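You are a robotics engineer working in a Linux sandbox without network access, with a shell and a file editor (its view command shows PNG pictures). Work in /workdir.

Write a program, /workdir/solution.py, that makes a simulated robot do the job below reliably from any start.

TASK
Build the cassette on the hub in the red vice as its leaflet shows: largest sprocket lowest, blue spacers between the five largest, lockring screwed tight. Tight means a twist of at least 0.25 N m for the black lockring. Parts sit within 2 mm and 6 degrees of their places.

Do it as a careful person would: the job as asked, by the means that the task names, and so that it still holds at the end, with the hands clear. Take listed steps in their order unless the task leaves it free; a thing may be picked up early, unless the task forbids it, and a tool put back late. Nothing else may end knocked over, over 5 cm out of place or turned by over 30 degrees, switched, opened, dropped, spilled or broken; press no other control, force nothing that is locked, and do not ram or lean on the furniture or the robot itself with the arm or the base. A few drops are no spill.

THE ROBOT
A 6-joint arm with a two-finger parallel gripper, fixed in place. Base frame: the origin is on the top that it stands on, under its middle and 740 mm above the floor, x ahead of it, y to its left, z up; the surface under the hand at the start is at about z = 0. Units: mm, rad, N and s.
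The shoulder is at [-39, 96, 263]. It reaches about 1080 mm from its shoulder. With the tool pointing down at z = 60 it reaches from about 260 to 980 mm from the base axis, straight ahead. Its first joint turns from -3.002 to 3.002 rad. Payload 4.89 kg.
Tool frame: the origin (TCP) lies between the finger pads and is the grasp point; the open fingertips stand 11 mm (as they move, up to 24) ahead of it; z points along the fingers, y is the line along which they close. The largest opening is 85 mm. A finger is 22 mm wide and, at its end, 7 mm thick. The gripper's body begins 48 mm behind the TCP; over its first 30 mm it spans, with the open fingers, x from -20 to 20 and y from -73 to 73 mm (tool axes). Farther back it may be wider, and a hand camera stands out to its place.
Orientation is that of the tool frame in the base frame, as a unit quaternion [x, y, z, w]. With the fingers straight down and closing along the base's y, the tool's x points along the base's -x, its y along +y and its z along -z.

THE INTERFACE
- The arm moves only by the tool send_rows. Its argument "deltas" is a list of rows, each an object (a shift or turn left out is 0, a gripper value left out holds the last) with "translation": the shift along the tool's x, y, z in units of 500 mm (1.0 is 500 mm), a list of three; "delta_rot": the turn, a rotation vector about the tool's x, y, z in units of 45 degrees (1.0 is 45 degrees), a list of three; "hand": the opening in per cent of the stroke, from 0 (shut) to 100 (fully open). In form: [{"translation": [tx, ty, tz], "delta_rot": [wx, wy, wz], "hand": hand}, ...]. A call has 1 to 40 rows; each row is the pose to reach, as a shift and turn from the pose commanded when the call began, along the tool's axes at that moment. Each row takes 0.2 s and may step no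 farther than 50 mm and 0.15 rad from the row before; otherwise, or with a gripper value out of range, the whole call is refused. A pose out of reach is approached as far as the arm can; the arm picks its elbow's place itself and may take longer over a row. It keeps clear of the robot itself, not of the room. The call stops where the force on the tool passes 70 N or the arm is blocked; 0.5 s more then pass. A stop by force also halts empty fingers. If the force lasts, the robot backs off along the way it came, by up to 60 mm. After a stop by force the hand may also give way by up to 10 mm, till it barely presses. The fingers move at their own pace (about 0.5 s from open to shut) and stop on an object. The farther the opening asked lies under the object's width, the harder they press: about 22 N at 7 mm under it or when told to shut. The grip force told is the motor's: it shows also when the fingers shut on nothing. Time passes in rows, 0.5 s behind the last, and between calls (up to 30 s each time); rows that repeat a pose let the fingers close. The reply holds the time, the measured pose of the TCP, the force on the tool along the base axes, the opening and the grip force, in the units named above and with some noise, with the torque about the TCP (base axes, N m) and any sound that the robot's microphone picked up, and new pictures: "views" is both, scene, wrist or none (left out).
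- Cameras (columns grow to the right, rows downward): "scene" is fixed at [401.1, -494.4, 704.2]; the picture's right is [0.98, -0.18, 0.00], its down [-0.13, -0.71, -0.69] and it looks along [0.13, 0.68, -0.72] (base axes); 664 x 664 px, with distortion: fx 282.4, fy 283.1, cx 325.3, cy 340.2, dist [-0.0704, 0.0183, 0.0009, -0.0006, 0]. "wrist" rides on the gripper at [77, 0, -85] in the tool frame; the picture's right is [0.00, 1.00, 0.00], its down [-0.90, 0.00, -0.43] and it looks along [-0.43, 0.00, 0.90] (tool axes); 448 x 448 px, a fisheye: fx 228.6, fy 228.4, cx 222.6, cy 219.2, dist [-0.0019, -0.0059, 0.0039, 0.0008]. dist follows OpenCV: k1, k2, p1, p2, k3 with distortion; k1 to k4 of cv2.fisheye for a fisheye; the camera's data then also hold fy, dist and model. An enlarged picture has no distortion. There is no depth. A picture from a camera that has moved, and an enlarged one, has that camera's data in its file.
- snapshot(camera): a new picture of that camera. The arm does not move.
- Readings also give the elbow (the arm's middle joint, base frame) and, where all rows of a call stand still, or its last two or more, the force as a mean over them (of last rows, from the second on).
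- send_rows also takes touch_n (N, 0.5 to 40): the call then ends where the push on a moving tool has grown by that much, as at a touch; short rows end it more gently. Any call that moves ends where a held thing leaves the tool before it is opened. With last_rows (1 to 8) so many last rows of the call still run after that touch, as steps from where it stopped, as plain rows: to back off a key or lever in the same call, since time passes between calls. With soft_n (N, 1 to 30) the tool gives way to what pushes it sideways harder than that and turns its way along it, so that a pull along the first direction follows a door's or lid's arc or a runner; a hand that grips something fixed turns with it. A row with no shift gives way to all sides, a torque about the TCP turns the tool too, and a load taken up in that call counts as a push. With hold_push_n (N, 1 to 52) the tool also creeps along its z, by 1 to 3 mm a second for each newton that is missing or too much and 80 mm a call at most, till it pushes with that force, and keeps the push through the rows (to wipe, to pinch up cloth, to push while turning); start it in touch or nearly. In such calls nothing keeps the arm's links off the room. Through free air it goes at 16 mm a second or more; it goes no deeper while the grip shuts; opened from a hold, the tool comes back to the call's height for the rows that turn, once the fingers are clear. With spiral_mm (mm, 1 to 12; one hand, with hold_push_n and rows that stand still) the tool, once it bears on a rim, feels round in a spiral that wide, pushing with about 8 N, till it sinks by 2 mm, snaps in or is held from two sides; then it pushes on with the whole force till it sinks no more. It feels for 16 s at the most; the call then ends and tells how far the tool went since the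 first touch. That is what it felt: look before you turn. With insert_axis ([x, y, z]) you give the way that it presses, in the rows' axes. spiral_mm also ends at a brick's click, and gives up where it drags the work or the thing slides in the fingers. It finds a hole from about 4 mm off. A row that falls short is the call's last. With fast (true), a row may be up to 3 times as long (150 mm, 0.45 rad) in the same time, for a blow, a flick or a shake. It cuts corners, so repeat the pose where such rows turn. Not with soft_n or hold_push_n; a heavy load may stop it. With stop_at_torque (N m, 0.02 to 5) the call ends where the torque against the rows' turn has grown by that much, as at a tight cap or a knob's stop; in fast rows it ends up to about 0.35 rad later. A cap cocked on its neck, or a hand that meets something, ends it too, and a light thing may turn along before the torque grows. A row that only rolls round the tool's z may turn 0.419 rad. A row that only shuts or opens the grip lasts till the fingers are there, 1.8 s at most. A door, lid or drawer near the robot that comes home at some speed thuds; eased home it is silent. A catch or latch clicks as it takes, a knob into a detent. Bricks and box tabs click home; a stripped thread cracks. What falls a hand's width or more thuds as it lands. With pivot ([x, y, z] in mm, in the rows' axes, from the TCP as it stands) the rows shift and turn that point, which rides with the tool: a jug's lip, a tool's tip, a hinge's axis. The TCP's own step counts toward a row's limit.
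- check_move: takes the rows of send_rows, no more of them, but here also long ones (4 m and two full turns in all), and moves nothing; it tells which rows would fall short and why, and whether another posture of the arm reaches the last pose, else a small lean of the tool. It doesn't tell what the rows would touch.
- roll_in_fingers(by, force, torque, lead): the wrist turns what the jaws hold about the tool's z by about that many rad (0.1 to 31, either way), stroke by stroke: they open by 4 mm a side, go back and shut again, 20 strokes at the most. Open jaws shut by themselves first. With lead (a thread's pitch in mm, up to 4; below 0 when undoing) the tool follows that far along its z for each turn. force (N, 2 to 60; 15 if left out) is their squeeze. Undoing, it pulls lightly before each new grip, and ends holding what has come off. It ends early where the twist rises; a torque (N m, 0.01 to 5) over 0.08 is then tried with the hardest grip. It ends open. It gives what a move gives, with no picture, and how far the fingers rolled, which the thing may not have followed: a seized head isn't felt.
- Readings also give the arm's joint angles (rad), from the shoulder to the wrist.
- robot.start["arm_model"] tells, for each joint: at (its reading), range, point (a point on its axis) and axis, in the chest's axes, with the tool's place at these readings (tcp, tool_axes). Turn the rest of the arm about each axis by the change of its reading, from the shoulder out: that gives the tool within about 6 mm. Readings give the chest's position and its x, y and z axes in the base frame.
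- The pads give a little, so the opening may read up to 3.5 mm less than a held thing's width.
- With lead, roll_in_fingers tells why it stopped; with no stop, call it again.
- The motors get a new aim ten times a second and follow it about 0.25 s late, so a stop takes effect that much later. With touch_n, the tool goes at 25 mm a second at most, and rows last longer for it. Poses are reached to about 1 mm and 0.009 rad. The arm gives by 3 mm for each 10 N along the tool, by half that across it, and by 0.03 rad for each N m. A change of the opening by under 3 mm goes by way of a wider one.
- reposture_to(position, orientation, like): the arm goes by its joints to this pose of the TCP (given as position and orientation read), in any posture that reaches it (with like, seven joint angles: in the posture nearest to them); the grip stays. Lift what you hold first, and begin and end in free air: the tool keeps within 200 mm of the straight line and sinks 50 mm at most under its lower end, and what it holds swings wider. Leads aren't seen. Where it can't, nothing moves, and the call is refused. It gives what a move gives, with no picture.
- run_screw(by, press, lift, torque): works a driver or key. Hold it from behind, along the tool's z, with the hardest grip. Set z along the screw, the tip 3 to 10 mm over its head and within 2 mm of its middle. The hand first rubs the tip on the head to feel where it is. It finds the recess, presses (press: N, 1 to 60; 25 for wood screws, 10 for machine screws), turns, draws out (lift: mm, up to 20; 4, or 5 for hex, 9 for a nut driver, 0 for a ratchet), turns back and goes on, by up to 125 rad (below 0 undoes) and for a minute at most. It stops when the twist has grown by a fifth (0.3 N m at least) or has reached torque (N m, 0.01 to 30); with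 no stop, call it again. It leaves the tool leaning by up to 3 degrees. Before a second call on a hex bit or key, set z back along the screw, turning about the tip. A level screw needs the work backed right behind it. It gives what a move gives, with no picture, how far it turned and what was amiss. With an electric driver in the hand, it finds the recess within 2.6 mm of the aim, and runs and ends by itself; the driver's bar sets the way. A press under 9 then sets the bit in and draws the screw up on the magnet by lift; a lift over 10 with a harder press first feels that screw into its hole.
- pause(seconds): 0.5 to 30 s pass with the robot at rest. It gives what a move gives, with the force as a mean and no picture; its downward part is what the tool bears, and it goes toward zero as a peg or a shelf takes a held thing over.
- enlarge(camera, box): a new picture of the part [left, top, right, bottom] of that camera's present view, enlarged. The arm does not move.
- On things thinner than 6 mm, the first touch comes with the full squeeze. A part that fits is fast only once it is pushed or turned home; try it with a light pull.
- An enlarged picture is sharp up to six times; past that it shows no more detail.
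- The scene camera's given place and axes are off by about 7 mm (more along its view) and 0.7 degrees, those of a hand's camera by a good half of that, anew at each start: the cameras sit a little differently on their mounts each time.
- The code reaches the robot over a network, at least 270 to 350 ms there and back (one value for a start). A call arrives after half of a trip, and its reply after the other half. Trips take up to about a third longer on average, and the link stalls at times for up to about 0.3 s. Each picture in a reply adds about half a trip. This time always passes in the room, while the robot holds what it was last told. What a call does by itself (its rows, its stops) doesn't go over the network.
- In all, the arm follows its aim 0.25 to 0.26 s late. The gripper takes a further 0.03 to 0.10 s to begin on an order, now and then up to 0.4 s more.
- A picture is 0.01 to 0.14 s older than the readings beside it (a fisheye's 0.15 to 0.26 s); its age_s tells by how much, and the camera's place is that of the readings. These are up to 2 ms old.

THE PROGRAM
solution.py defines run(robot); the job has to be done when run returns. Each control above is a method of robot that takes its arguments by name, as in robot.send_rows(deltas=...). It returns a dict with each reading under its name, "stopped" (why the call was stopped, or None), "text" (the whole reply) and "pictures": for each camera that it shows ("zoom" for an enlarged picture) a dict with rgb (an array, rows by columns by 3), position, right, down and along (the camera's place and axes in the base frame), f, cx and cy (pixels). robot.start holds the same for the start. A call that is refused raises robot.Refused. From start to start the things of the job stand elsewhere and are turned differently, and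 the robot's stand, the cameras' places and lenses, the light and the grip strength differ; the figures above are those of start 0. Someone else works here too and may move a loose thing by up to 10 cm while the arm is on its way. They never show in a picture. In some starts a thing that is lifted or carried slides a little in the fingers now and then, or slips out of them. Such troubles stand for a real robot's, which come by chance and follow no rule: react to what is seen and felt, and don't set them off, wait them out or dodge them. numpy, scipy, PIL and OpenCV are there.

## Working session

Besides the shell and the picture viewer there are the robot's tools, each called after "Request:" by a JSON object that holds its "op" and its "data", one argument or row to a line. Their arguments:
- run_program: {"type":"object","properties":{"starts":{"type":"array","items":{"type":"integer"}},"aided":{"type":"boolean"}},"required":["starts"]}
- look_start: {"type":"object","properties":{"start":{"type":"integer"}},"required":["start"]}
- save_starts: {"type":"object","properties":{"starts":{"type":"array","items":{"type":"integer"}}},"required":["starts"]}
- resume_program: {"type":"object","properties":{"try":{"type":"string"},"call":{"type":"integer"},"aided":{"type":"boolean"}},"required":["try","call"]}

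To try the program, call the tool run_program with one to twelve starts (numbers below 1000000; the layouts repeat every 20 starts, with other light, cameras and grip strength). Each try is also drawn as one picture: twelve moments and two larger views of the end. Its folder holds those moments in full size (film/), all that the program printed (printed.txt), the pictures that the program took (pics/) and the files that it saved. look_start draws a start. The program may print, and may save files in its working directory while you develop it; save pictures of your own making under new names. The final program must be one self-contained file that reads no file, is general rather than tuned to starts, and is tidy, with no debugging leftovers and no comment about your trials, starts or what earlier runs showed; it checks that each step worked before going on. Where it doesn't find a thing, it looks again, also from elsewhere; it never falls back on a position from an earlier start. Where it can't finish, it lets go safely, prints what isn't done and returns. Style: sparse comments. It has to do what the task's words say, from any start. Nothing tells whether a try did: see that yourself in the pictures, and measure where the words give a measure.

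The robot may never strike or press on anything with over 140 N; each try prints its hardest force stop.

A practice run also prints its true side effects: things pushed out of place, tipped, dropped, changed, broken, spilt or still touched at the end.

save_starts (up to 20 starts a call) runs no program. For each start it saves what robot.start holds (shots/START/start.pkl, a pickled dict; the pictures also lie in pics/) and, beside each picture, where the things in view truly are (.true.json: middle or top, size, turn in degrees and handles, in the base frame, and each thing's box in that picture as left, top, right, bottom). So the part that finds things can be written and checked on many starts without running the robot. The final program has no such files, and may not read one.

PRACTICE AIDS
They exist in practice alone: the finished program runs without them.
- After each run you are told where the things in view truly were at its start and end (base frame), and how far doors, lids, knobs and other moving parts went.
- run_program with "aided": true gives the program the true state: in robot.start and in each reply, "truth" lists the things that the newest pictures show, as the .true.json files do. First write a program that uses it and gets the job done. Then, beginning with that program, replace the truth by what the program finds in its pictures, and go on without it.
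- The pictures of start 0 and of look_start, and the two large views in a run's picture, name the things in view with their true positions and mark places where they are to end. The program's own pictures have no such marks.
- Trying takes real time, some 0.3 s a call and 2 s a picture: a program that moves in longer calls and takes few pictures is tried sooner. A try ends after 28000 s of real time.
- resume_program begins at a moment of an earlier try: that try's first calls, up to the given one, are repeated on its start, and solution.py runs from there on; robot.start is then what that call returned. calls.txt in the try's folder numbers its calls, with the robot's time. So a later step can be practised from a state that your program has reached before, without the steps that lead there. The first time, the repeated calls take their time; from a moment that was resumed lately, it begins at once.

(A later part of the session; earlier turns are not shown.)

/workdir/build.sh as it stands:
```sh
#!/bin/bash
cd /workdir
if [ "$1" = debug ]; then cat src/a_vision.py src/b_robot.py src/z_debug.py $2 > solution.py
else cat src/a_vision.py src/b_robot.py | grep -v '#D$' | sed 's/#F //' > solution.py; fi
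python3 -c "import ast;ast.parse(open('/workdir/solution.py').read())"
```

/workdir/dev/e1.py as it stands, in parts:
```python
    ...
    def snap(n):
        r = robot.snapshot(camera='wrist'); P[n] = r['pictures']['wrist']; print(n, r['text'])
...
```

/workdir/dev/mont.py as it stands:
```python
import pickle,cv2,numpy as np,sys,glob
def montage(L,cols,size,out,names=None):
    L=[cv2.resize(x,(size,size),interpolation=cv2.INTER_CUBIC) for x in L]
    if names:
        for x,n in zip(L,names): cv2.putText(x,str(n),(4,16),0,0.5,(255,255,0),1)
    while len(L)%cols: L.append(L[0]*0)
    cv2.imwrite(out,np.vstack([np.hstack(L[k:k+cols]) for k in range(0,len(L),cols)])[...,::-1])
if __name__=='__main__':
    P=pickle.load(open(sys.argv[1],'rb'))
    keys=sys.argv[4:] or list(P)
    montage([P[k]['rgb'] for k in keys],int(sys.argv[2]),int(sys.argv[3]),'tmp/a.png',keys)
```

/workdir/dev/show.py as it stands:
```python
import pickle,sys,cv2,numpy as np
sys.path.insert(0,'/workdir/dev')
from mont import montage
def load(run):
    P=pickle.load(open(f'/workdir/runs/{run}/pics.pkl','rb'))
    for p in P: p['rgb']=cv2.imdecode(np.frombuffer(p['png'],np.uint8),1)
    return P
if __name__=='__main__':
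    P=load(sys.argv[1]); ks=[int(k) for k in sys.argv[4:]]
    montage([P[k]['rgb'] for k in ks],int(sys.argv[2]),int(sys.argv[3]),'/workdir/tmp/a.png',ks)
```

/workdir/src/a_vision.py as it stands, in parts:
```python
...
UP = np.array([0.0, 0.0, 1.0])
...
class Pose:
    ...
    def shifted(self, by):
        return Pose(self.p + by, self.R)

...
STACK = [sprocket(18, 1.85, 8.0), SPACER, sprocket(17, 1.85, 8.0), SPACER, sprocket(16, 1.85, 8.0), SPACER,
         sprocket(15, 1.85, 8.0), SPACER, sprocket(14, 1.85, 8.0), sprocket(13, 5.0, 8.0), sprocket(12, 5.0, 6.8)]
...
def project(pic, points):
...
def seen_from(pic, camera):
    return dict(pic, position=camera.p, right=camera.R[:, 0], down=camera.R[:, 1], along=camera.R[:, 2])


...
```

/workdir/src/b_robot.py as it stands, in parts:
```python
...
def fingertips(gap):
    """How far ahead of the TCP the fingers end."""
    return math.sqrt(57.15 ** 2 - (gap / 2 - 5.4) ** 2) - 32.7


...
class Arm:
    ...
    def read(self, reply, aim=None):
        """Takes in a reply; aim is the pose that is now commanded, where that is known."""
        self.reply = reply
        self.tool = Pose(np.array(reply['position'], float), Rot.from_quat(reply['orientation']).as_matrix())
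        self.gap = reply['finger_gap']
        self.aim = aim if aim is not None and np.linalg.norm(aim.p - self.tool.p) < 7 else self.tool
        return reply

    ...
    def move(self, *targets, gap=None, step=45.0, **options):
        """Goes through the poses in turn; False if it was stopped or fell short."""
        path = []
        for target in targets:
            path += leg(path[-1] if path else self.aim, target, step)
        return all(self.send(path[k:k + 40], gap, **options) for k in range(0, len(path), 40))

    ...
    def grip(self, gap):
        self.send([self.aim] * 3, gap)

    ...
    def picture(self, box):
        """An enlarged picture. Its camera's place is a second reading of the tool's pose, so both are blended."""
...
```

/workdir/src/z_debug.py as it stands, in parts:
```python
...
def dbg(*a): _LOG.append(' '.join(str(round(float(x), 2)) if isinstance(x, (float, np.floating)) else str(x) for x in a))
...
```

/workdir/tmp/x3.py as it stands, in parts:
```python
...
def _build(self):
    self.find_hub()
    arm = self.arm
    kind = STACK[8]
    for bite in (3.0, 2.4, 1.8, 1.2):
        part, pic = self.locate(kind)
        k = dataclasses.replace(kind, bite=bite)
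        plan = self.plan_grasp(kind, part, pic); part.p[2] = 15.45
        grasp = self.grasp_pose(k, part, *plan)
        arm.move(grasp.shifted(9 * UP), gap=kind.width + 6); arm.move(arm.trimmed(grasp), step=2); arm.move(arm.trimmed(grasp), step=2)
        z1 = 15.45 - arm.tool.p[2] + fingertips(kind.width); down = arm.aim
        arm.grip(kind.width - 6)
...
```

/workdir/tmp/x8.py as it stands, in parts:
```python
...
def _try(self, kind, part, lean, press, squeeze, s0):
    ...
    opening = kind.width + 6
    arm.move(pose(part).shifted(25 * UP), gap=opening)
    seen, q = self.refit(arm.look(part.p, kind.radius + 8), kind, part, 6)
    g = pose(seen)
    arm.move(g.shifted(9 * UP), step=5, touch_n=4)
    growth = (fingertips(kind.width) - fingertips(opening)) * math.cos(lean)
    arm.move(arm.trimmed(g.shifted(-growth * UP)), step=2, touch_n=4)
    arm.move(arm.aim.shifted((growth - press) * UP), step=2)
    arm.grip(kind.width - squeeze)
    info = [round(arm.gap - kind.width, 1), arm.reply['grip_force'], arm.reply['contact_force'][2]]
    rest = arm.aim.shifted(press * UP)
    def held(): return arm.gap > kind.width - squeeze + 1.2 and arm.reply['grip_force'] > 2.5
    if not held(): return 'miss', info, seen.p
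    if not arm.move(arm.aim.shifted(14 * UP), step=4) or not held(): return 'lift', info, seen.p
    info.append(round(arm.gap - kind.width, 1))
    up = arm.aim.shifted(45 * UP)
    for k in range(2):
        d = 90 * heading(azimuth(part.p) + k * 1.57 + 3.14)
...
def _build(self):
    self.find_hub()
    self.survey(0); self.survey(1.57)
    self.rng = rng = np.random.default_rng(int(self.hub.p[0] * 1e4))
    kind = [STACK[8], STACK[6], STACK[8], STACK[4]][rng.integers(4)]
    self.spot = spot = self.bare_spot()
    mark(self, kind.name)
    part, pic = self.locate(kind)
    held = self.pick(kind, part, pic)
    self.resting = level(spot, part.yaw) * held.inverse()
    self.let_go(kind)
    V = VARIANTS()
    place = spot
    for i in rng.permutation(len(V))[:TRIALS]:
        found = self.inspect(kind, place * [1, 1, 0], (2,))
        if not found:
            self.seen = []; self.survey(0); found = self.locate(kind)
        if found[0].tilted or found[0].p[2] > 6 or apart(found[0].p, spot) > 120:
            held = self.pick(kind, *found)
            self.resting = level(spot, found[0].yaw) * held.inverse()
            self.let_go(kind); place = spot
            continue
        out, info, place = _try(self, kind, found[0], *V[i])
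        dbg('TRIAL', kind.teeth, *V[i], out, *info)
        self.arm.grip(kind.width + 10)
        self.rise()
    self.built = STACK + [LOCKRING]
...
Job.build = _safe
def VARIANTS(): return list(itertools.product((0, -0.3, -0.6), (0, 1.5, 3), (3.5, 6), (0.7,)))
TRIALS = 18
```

```bash
cd /workdir && for s in 0 4 5 9 11 17; do awk -v s=$s '/left the tool/{l=$5" "$6; gsub(/:.*/,"",l); left="LEFT "l} /^TRIAL/{gsub(/\[pic.*/,""); print s,$2,$3,$4,$5,$7,$8,$9,$10,$11,left; left=""}' runs/039_start$s/log.txt; done | sort -k3,3n -k5,5n -k4,4n | awk '{printf "%s%s", $0, (NR%2?" || ":"\n")}'
```

```text
0 15 -0.6 0 3.5 carry0 -1.9 2.9 2.8 -1.9  || 17 15 -0.6 0 3.5 carry0 -1.4 5.4 2.4 -1.4 LEFT 7
4 14 -0.6 0 3.5 OK 0.0 9.1 0.6 0.0  || 5 16 -0.6 0 3.5 OK -0.2 5.8 1.9 -0.2 
9 14 -0.6 0 3.5 miss -3.6 0.0 0.9   || 0 15 -0.6 1.5 3.5 lift -1.4 2.9 4.1  
17 15 -0.6 1.5 3.5 OK -1.1 5.4 5.3 -1.1  || 4 14 -0.6 1.5 3.5 OK -0.4 6.7 4.7 -0.4 
5 16 -0.6 1.5 3.5 carry1 0.1 7.3 4.8 0.1 LEFT 7 || 9 14 -0.6 1.5 3.5 miss -3.5 0.0 1.0  
0 15 -0.6 3 3.5 carry0 -1.5 3.8 8.9 -1.8  || 11 14 -0.6 3 3.5 lift -0.7 5.5 6.5  LEFT 4
17 15 -0.6 3 3.5 miss -3.7 0.1 0.3   || 4 14 -0.6 3 3.5 OK -0.2 9.0 7.0 -0.2 
5 16 -0.6 3 3.5 OK -0.2 5.8 8.4 -0.2  || 9 14 -0.6 3 3.5 miss -3.7 0.0 0.2  
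0 15 -0.6 0 6 carry0 -1.8 7.8 4.2 -1.8 LEFT 3 || 11 14 -0.6 0 6 carry0 -0.1 18.2 -0.2 -0.1 
17 15 -0.6 0 6 OK -1.7 10.2 3.1 -1.7  || 4 14 -0.6 0 6 OK -0.1 14.9 0.6 -0.1 
5 16 -0.6 0 6 carry0 -0.1 12.0 3.3 -0.1 LEFT 7 || 9 14 -0.6 0 6 miss -5.7 0.0 -0.6  
0 15 -0.6 1.5 6 lift -1.3 10.2 4.9  LEFT 4 || 17 15 -0.6 1.5 6 carry0 -0.7 17.5 5.8 -0.7 
5 16 -0.6 1.5 6 OK -0.6 11.4 6.2 -0.6  || 9 14 -0.6 1.5 6 carry0 0.1 12.6 5.9 0.1 
0 15 -0.6 3 6 lift -2.0 9.6 7.7  LEFT 4 || 17 15 -0.6 3 6 miss -5.5 0.0 0.2  
4 14 -0.6 3 6 carry1 -0.1 15.7 8.0 -0.1 LEFT 2 || 5 16 -0.6 3 6 OK -0.7 11.9 11.7 -1.0 
9 14 -0.6 3 6 lift -0.2 12.2 9.2  LEFT 4 || 0 15 -0.3 0 3.5 OK -0.7 6.8 0.9 -0.7 
17 15 -0.3 0 3.5 lift -1.9 4.0 3.7  LEFT 4 || 4 14 -0.3 0 3.5 lift 0.0 6.8 0.5  LEFT 3
5 16 -0.3 0 3.5 OK 0.3 7.5 -0.5 0.3  || 9 14 -0.3 0 3.5 lift 0.0 6.1 2.5  LEFT 4
0 15 -0.3 1.5 3.5 lift -1.1 3.1 4.8  LEFT 4 || 17 15 -0.3 1.5 3.5 lift -1.8 3.5 6.4  LEFT 4
4 14 -0.3 1.5 3.5 carry1 -0.2 7.1 4.9 -0.2 LEFT 5 || 5 16 -0.3 1.5 3.5 lift -0.3 6.3 5.6  LEFT 4
9 14 -0.3 1.5 3.5 lift -0.2 7.1 4.8  LEFT 4 || 0 15 -0.3 3 3.5 lift -0.7 4.9 10.7  LEFT 4
17 15 -0.3 3 3.5 lift -1.3 6.0 10.1  LEFT 4 || 4 14 -0.3 3 3.5 lift -0.3 7.6 6.9  LEFT 4
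5 16 -0.3 3 3.5 lift -0.1 6.0 11.3  LEFT 4 || 9 14 -0.3 3 3.5 lift -0.1 8.6 10.8  LEFT 4
0 15 -0.3 0 6 lift -4.3 4.7 6.9  LEFT 3 || 17 15 -0.3 0 6 miss -7.9 2.1 7.0  
4 14 -0.3 0 6 OK 0.0 13.8 1.1 0.0  || 5 16 -0.3 0 6 lift -3.7 4.6 5.2  LEFT 3
9 14 -0.3 0 6 lift -4.1 3.7 5.2  LEFT 4 || 0 15 -0.3 1.5 6 lift -1.3 10.1 6.6  LEFT 4
11 14 -0.3 1.5 6 OK -0.5 18.2 4.2 -0.5  || 17 15 -0.3 1.5 6 OK -0.3 17.2 5.0 -0.3 
4 14 -0.3 1.5 6 OK -0.3 14.8 5.0 -0.3  || 5 16 -0.3 1.5 6 lift -0.3 11.8 4.3  LEFT 4
9 14 -0.3 1.5 6 lift -4.5 4.9 10.4  LEFT 4 || 0 15 -0.3 3 6 miss -5.4 0.3 4.6  
17 15 -0.3 3 6 lift -2.0 10.6 12.8  LEFT 4 || 4 14 -0.3 3 6 OK -0.2 14.3 7.4 -0.2 
5 16 -0.3 3 6 lift -0.2 12.1 10.0  LEFT 4 || 9 14 -0.3 3 6 lift -0.1 14.2 8.5  LEFT 4
0 15 0 0 3.5 lift -1.7 3.7 4.2  LEFT 3 || 17 15 0 0 3.5 miss -2.6 2.3 4.7  
4 14 0 0 3.5 miss -3.8 0.4 5.8   || 5 16 0 0 3.5 lift -2.0 2.7 5.2  LEFT 3
9 14 0 0 3.5 miss -3.4 1.9 5.9   || 0 15 0 1.5 3.5 miss -2.3 3.0 8.0  
17 15 0 1.5 3.5 lift -2.1 4.7 7.6  LEFT 4 || 4 14 0 1.5 3.5 lift -1.6 3.7 6.1  LEFT 3
5 16 0 1.5 3.5 lift -1.2 4.6 6.4  LEFT 4 || 9 14 0 1.5 3.5 lift -2.1 2.8 7.9  LEFT 3
0 15 0 3 3.5 miss -2.3 3.8 11.2   || 11 14 0 3 3.5 lift -1.6 5.1 10.1  LEFT 4
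17 15 0 3 3.5 lift -2.1 3.5 12.4  LEFT 4 || 4 14 0 3 3.5 lift -1.4 6.4 9.1  LEFT 4
5 16 0 3 3.5 lift -1.3 3.9 10.2  LEFT 4 || 9 14 0 3 3.5 lift -1.4 3.8 14.8  LEFT 4
0 15 0 0 6 miss -4.9 4.3 5.3   || 11 14 0 0 6 miss -5.1 0.2 2.4  
17 15 0 0 6 miss -6.9 2.2 7.9   || 4 14 0 0 6 miss -5.9 0.3 1.6  
5 16 0 0 6 carry0 -0.6 11.4 3.7 -2.0 LEFT 2 || 9 14 0 0 6 miss -5.4 2.5 7.4  
0 15 0 1.5 6 miss -5.6 2.9 9.0   || 17 15 0 1.5 6 miss -6.6 4.6 13.1  
4 14 0 1.5 6 miss -4.9 2.4 7.7   || 5 16 0 1.5 6 lift -2.8 6.9 9.2  LEFT 4
9 14 0 1.5 6 miss -4.6 2.3 6.9   || 0 15 0 3 6 lift -4.7 4.8 16.0  LEFT 4
11 14 0 3 6 lift -4.2 9.2 10.1  LEFT 4 || 17 15 0 3 6 lift -3.3 10.2 12.6  LEFT 4
4 14 0 3 6 lift -4.4 4.1 11.3  LEFT 4 || 5 16 0 3 6 lift -2.4 9.6 14.0  LEFT 4
```

```bash
cd /workdir && python3 - <<'E'
s=open('tmp/x8.py').read()
s=s.replace('''    arm.grip(kind.width - squeeze)
''','''    def snap(tag):
        c = arm.tool.p + arm.tool.R @ np.array([8, kind.width / 2, fingertips(kind.width) - 2])
        u, v = project(seen_from(arm.lens, arm.tool * arm.mount), c)
        arm.picture([u - 30, v - 30, u + 30, v + 30]); dbg('SNAP', tag, arm.tool.p, arm.gap - kind.width, arm.reply['grip_force'], arm.reply['contact_force'], arm.reply['torque'])
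    snap('open')
    arm.grip(kind.width - squeeze)
    snap('grip')
    base = arm.aim
    for z in (1.5, 3, 6):
        arm.move(base.shifted(z * UP), step=1); snap(z)
''').replace("kind = [STACK[8], STACK[6], STACK[8], STACK[4]][rng.integers(4)]","kind = STACK[8]").replace("rng.permutation(len(V))[:TRIALS]","range(len(V))")
s=s[:s.index('def VARIANTS')]+"def VARIANTS(): return [(0,0,6,0),(0,1.5,3.5,0),(-0.3,0,6,1.6),(-0.3,3,6,0.7),(-0.3,1.5,6,2.5)]\n"
open('tmp/x9.py','w').write(s)
E
./build.sh debug tmp/x9.py
```

```text
(no output)
```

Request:
{"op": "run_program", "data": {
  "starts": [9]
}}

```text
start 9: the program ran to its end; ended at 203 s after 138 calls; force stops 0; side effects: none; picture: runs/040_start9/film.png
truly, at the start (base frame, mm): eighteen-tooth sprocket middle [278.0, 225.0, 15.0], turned -23.0 degrees; sprocket spacer middle [670.0, 267.0, 15.0], turned 9.0 degrees; seventeen-tooth sprocket middle [319.0, 322.0, 15.0], turned -23.0 degrees; sprocket spacer middle [776.0, 137.0, 15.0], turned 9.0 degrees; sixteen-tooth sprocket middle [359.0, 417.0, 15.0], turned -23.0 degrees; sprocket spacer middle [764.0, 211.0, 15.0], turned 9.0 degrees; fifteen-tooth sprocket middle [370.0, 186.0, 15.0], turned -23.0 degrees; sprocket spacer middle [753.0, 285.0, 15.0], turned 9.0 degrees; fourteen-tooth sprocket middle [411.0, 283.0, 15.0], turned -23.0 degrees; thirteen-tooth sprocket middle [451.0, 377.0, 16.0], turned -23.0 degrees; twelve-tooth sprocket middle [690.0, 134.0, 16.0], turned 9.0 degrees; black lockring middle [688.0, 447.0, 7.0], turned 16.0 degrees
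truly, at the end (base frame, mm): eighteen-tooth sprocket middle [278.0, 225.0, 15.0], turned -23.0 degrees; sprocket spacer middle [670.0, 267.0, 15.0], turned 9.0 degrees; seventeen-tooth sprocket middle [319.0, 322.0, 15.0], turned -23.0 degrees; sprocket spacer middle [776.0, 137.0, 15.0], turned 9.0 degrees; sixteen-tooth sprocket middle [359.0, 417.0, 15.0], turned -23.0 degrees; sprocket spacer middle [764.0, 211.0, 15.0], turned 9.0 degrees; fifteen-tooth sprocket middle [370.0, 186.0, 15.0], turned -23.0 degrees; sprocket spacer middle [753.0, 285.0, 15.0], turned 9.0 degrees; fourteen-tooth sprocket middle [521.0, 55.0, 1.0], turned -23.0 degrees; thirteen-tooth sprocket middle [451.0, 377.0, 16.0], turned -23.0 degrees; twelve-tooth sprocket middle [690.0, 134.0, 16.0], turned 9.0 degrees; black lockring middle [688.0, 447.0, 7.0], turned 16.0 degrees; spacer rest middle [722.0, 204.0, 7.0], turned 9.0 degrees; sprocket rest middle [365.0, 302.0, 7.0], turned -23.0 degrees; chain box middle [880.0, -2.0, 14.0], turned 93.0 degrees; puncture kit middle [890.0, 123.0, 11.0], turned 86.0 degrees
Stopped: end of the drill. Not fitted:
```

```bash
cd /workdir && grep -E "SNAP|TRIAL" runs/040_start9/log.txt | cut -c1-130; python3 - <<'E'
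import sys,re; sys.path.insert(0,'/workdir/dev')
from show import load
from mont import montage
L=open('/workdir/runs/040_start9/log.txt').read().split('\n'); ks=[int(re.findall(r'\[pic (\d+)\]',a)[-1]) for a,b in zip(L,L[1:]) if b.startswith('SNAP')]
P=load('040_start9'); montage([P[k]['rgb'] for k in ks[:20]],5,300,'/workdir/tmp/a.png',ks[:20])
E
```

```text
SNAP open [517.07  64.69  19.7 ] 6.61 0.0 [0.1, -0.1, -0.4] [-0.03, 0.04, -0.01]
SNAP grip [517.07  64.91  22.49] -6.09 0.1 [0.3, -0.1, -0.1] [-0.01, 0.01, 0.02] [pic 19]
SNAP 1.5 [516.94  64.89  23.57] -6.09 0.0 [0.3, -0.1, 0.5] [0.02, 0.01, -0.02] [pic 20]
SNAP 3 [517.02  66.03  24.59] -5.39 0.1 [-0.4, -1.1, 0.0] [0.0, 0.01, 0.0] [pic 21]
SNAP 6 [517.1   66.07  27.35] -5.39 0.0 [0.0, -0.5, -0.7] [-0.04, -0.02, -0.01]
TRIAL 14 0 0 6 0 miss -5.4 0.0 -0.7 [pic 22]
SNAP open [516.38  63.45  18.05] 5.71 0.1 [0.0, 0.5, 1.2] [-0.04, 0.0, -0.01] [pic 25]
SNAP grip [516.67  63.11  21.04] -2.19 3.1 [-0.5, -1.3, 7.8] [-0.04, 0.0, 0.0]
SNAP 1.5 [517.16  65.07  22.04] -3.59 0.1 [-0.2, 0.3, -0.3] [0.01, -0.01, 0.01] [pic 27]
SNAP 3 [517.03  62.89  22.14] -3.59 0.2 [1.3, 0.6, -0.5] [-0.02, 0.0, 0.02] [pic 28]
SNAP 6 [517.81  63.82  24.71] -3.59 0.1 [-0.1, -0.4, 0.4] [0.0, 0.01, -0.01]
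TRIAL 14 0 1.5 3.5 0 miss -3.6 0.1 0.4 [pic 29]
SNAP open [520.45  62.9   21.41] 6.51 0.0 [-1.2, -0.5, 0.6] [0.01, 0.0, 0.02]
SNAP grip [520.92  62.6   23.36] -1.39 8.3 [-0.8, -1.1, 4.8] [-0.06, 0.01, -0.02]
SNAP 1.5 [521.47  62.26  24.72] -6.09 0.1 [-0.8, -0.2, 1.9] [0.01, 0.01, 0.02] [pic 34]
SNAP 3 [521.52  62.5   25.63] -6.09 0.0 [-0.6, -0.2, 0.0] [-0.02, 0.02, 0.0] [pic 35]
SNAP 6 [521.69  63.31  28.17] -6.09 0.1 [-0.2, -0.5, 0.3] [-0.01, -0.01, -0.01]
TRIAL 14 -0.3 0 6 1.6 miss -6.1 0.1 0.3 [pic 36]
SNAP open [522.87  62.35  20.47] 6.01 0.9 [0.0, 2.1, 2.2] [0.04, -0.01, 0.01] [pic 39]
SNAP grip [522.48  62.1   22.04] -0.19 12.5 [-1.9, 0.7, 8.6] [0.01, 0.09, 0.01] [pic 40]
SNAP 1.5 [522.45  62.41  22.24] -0.19 12.4 [0.5, -1.3, 6.0] [-0.01, -0.01, -0.02] [pic 41]
SNAP 3 [522.43  62.81  23.74] -2.49 8.6 [-1.0, 2.8, 7.4] [-0.14, 0.05, -0.07]
SNAP 6 [522.01  62.89  24.01] 9.01 0.2 [0.3, -0.3, 0.4] [-0.02, 0.01, -0.04]
TRIAL 14 -0.3 3 6 0.7 miss 9.0 0.2 0.4 [pic 43]
SNAP open [521.25  59.04  20.52] 5.71 0.1 [0.2, 0.3, 0.5] [-0.01, 0.01, -0.02] [pic 46]
SNAP grip [521.75  59.26  22.48] -0.39 13.1 [0.5, 0.7, 5.7] [-0.13, 0.06, 0.02]
SNAP 1.5 [521.57  59.27  24.38] -5.69 0.1 [-0.9, 0.3, 1.5] [-0.06, -0.05, -0.01] [pic 48]
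SNAP 3 [521.52  59.2   24.19] -5.29 0.6 [0.7, 0.0, 2.6] [-0.1, 0.04, -0.02] [pic 49]
SNAP 6 [521.57  58.95  25.18] -5.39 0.1 [0.1, -0.8, 0.0] [-0.01, 0.02, -0.01]
TRIAL 14 -0.3 1.5 6 2.5 miss -5.4 0.1 0.0
```

View /workdir/tmp/a.png

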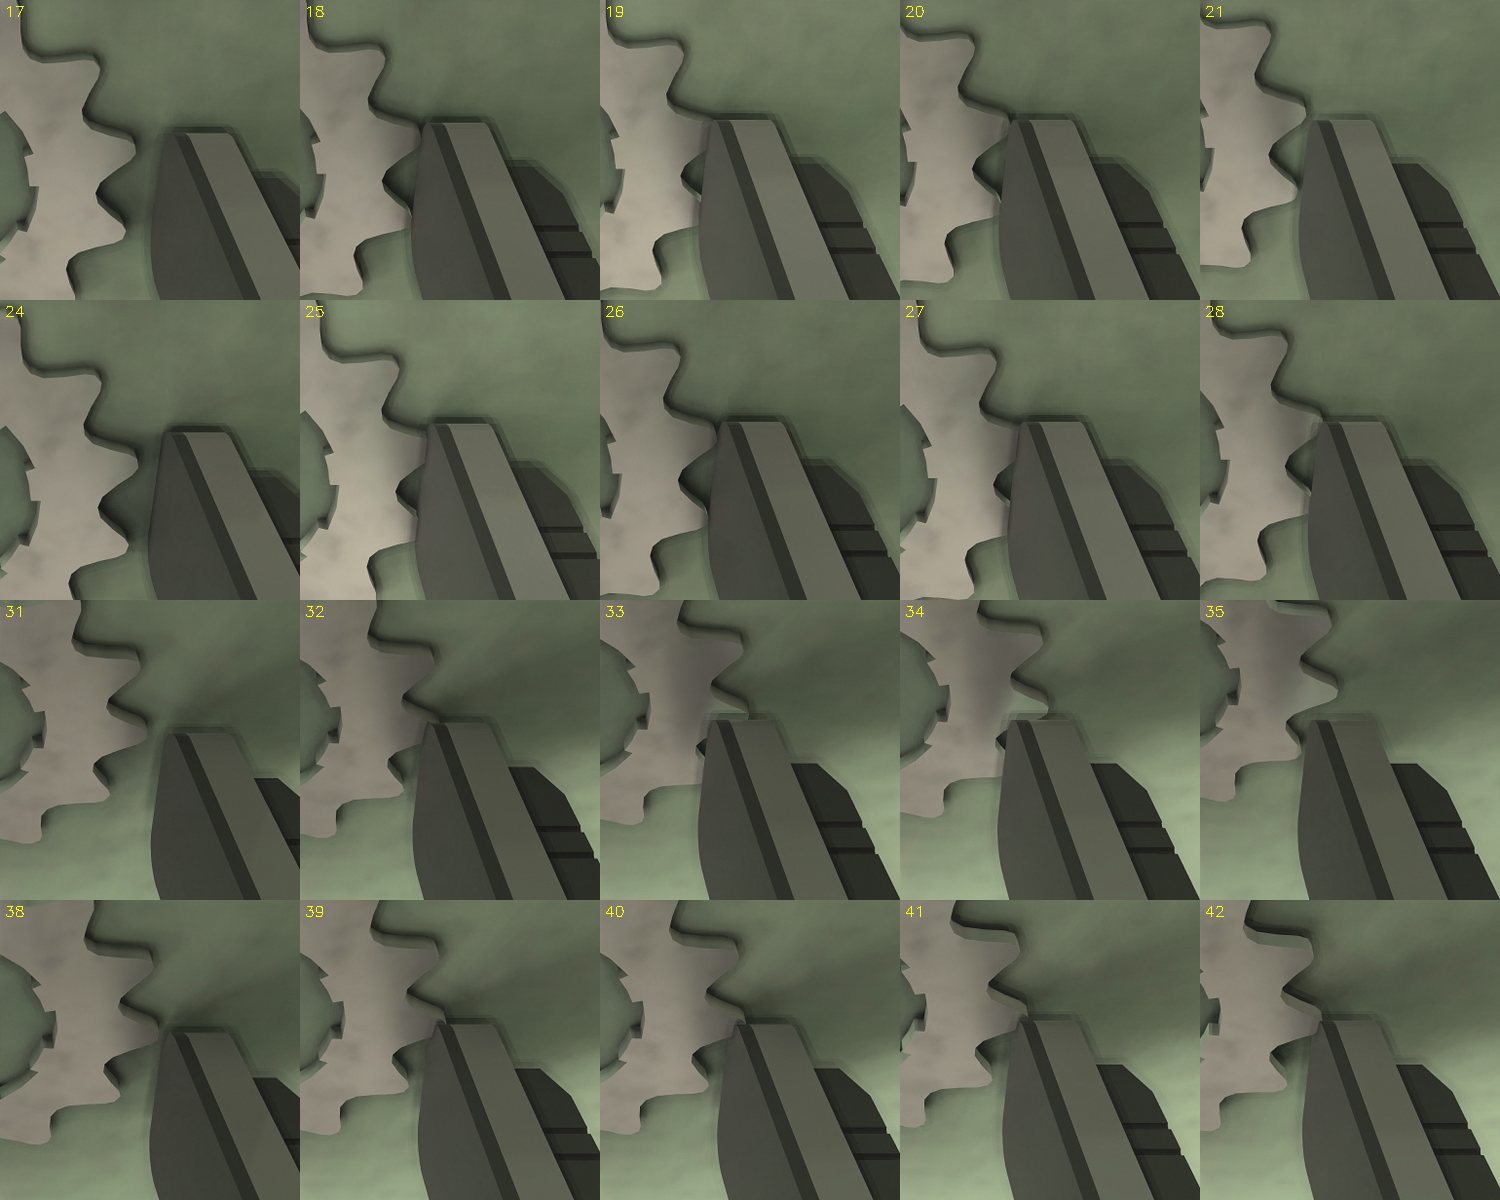

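```bash
cd /workdir; ls; cat build.sh; wc -l src/*
```

```text
build.sh
dev
pics
runs
shots
solution.py
src
start0
tmp
#!/bin/bash
cd /workdir
if [ "$1" = debug ]; then cat src/a_vision.py src/b_robot.py src/z_debug.py $2 > solution.py
else cat src/a_vision.py src/b_robot.py | grep -v '#D$' | sed 's/#F //' > solution.py; fi
python3 -c "import ast;ast.parse(open('/workdir/solution.py').read())"
  513 src/a_vision.py
  748 src/b_robot.py
   57 src/z_debug.py
 1318 total
```

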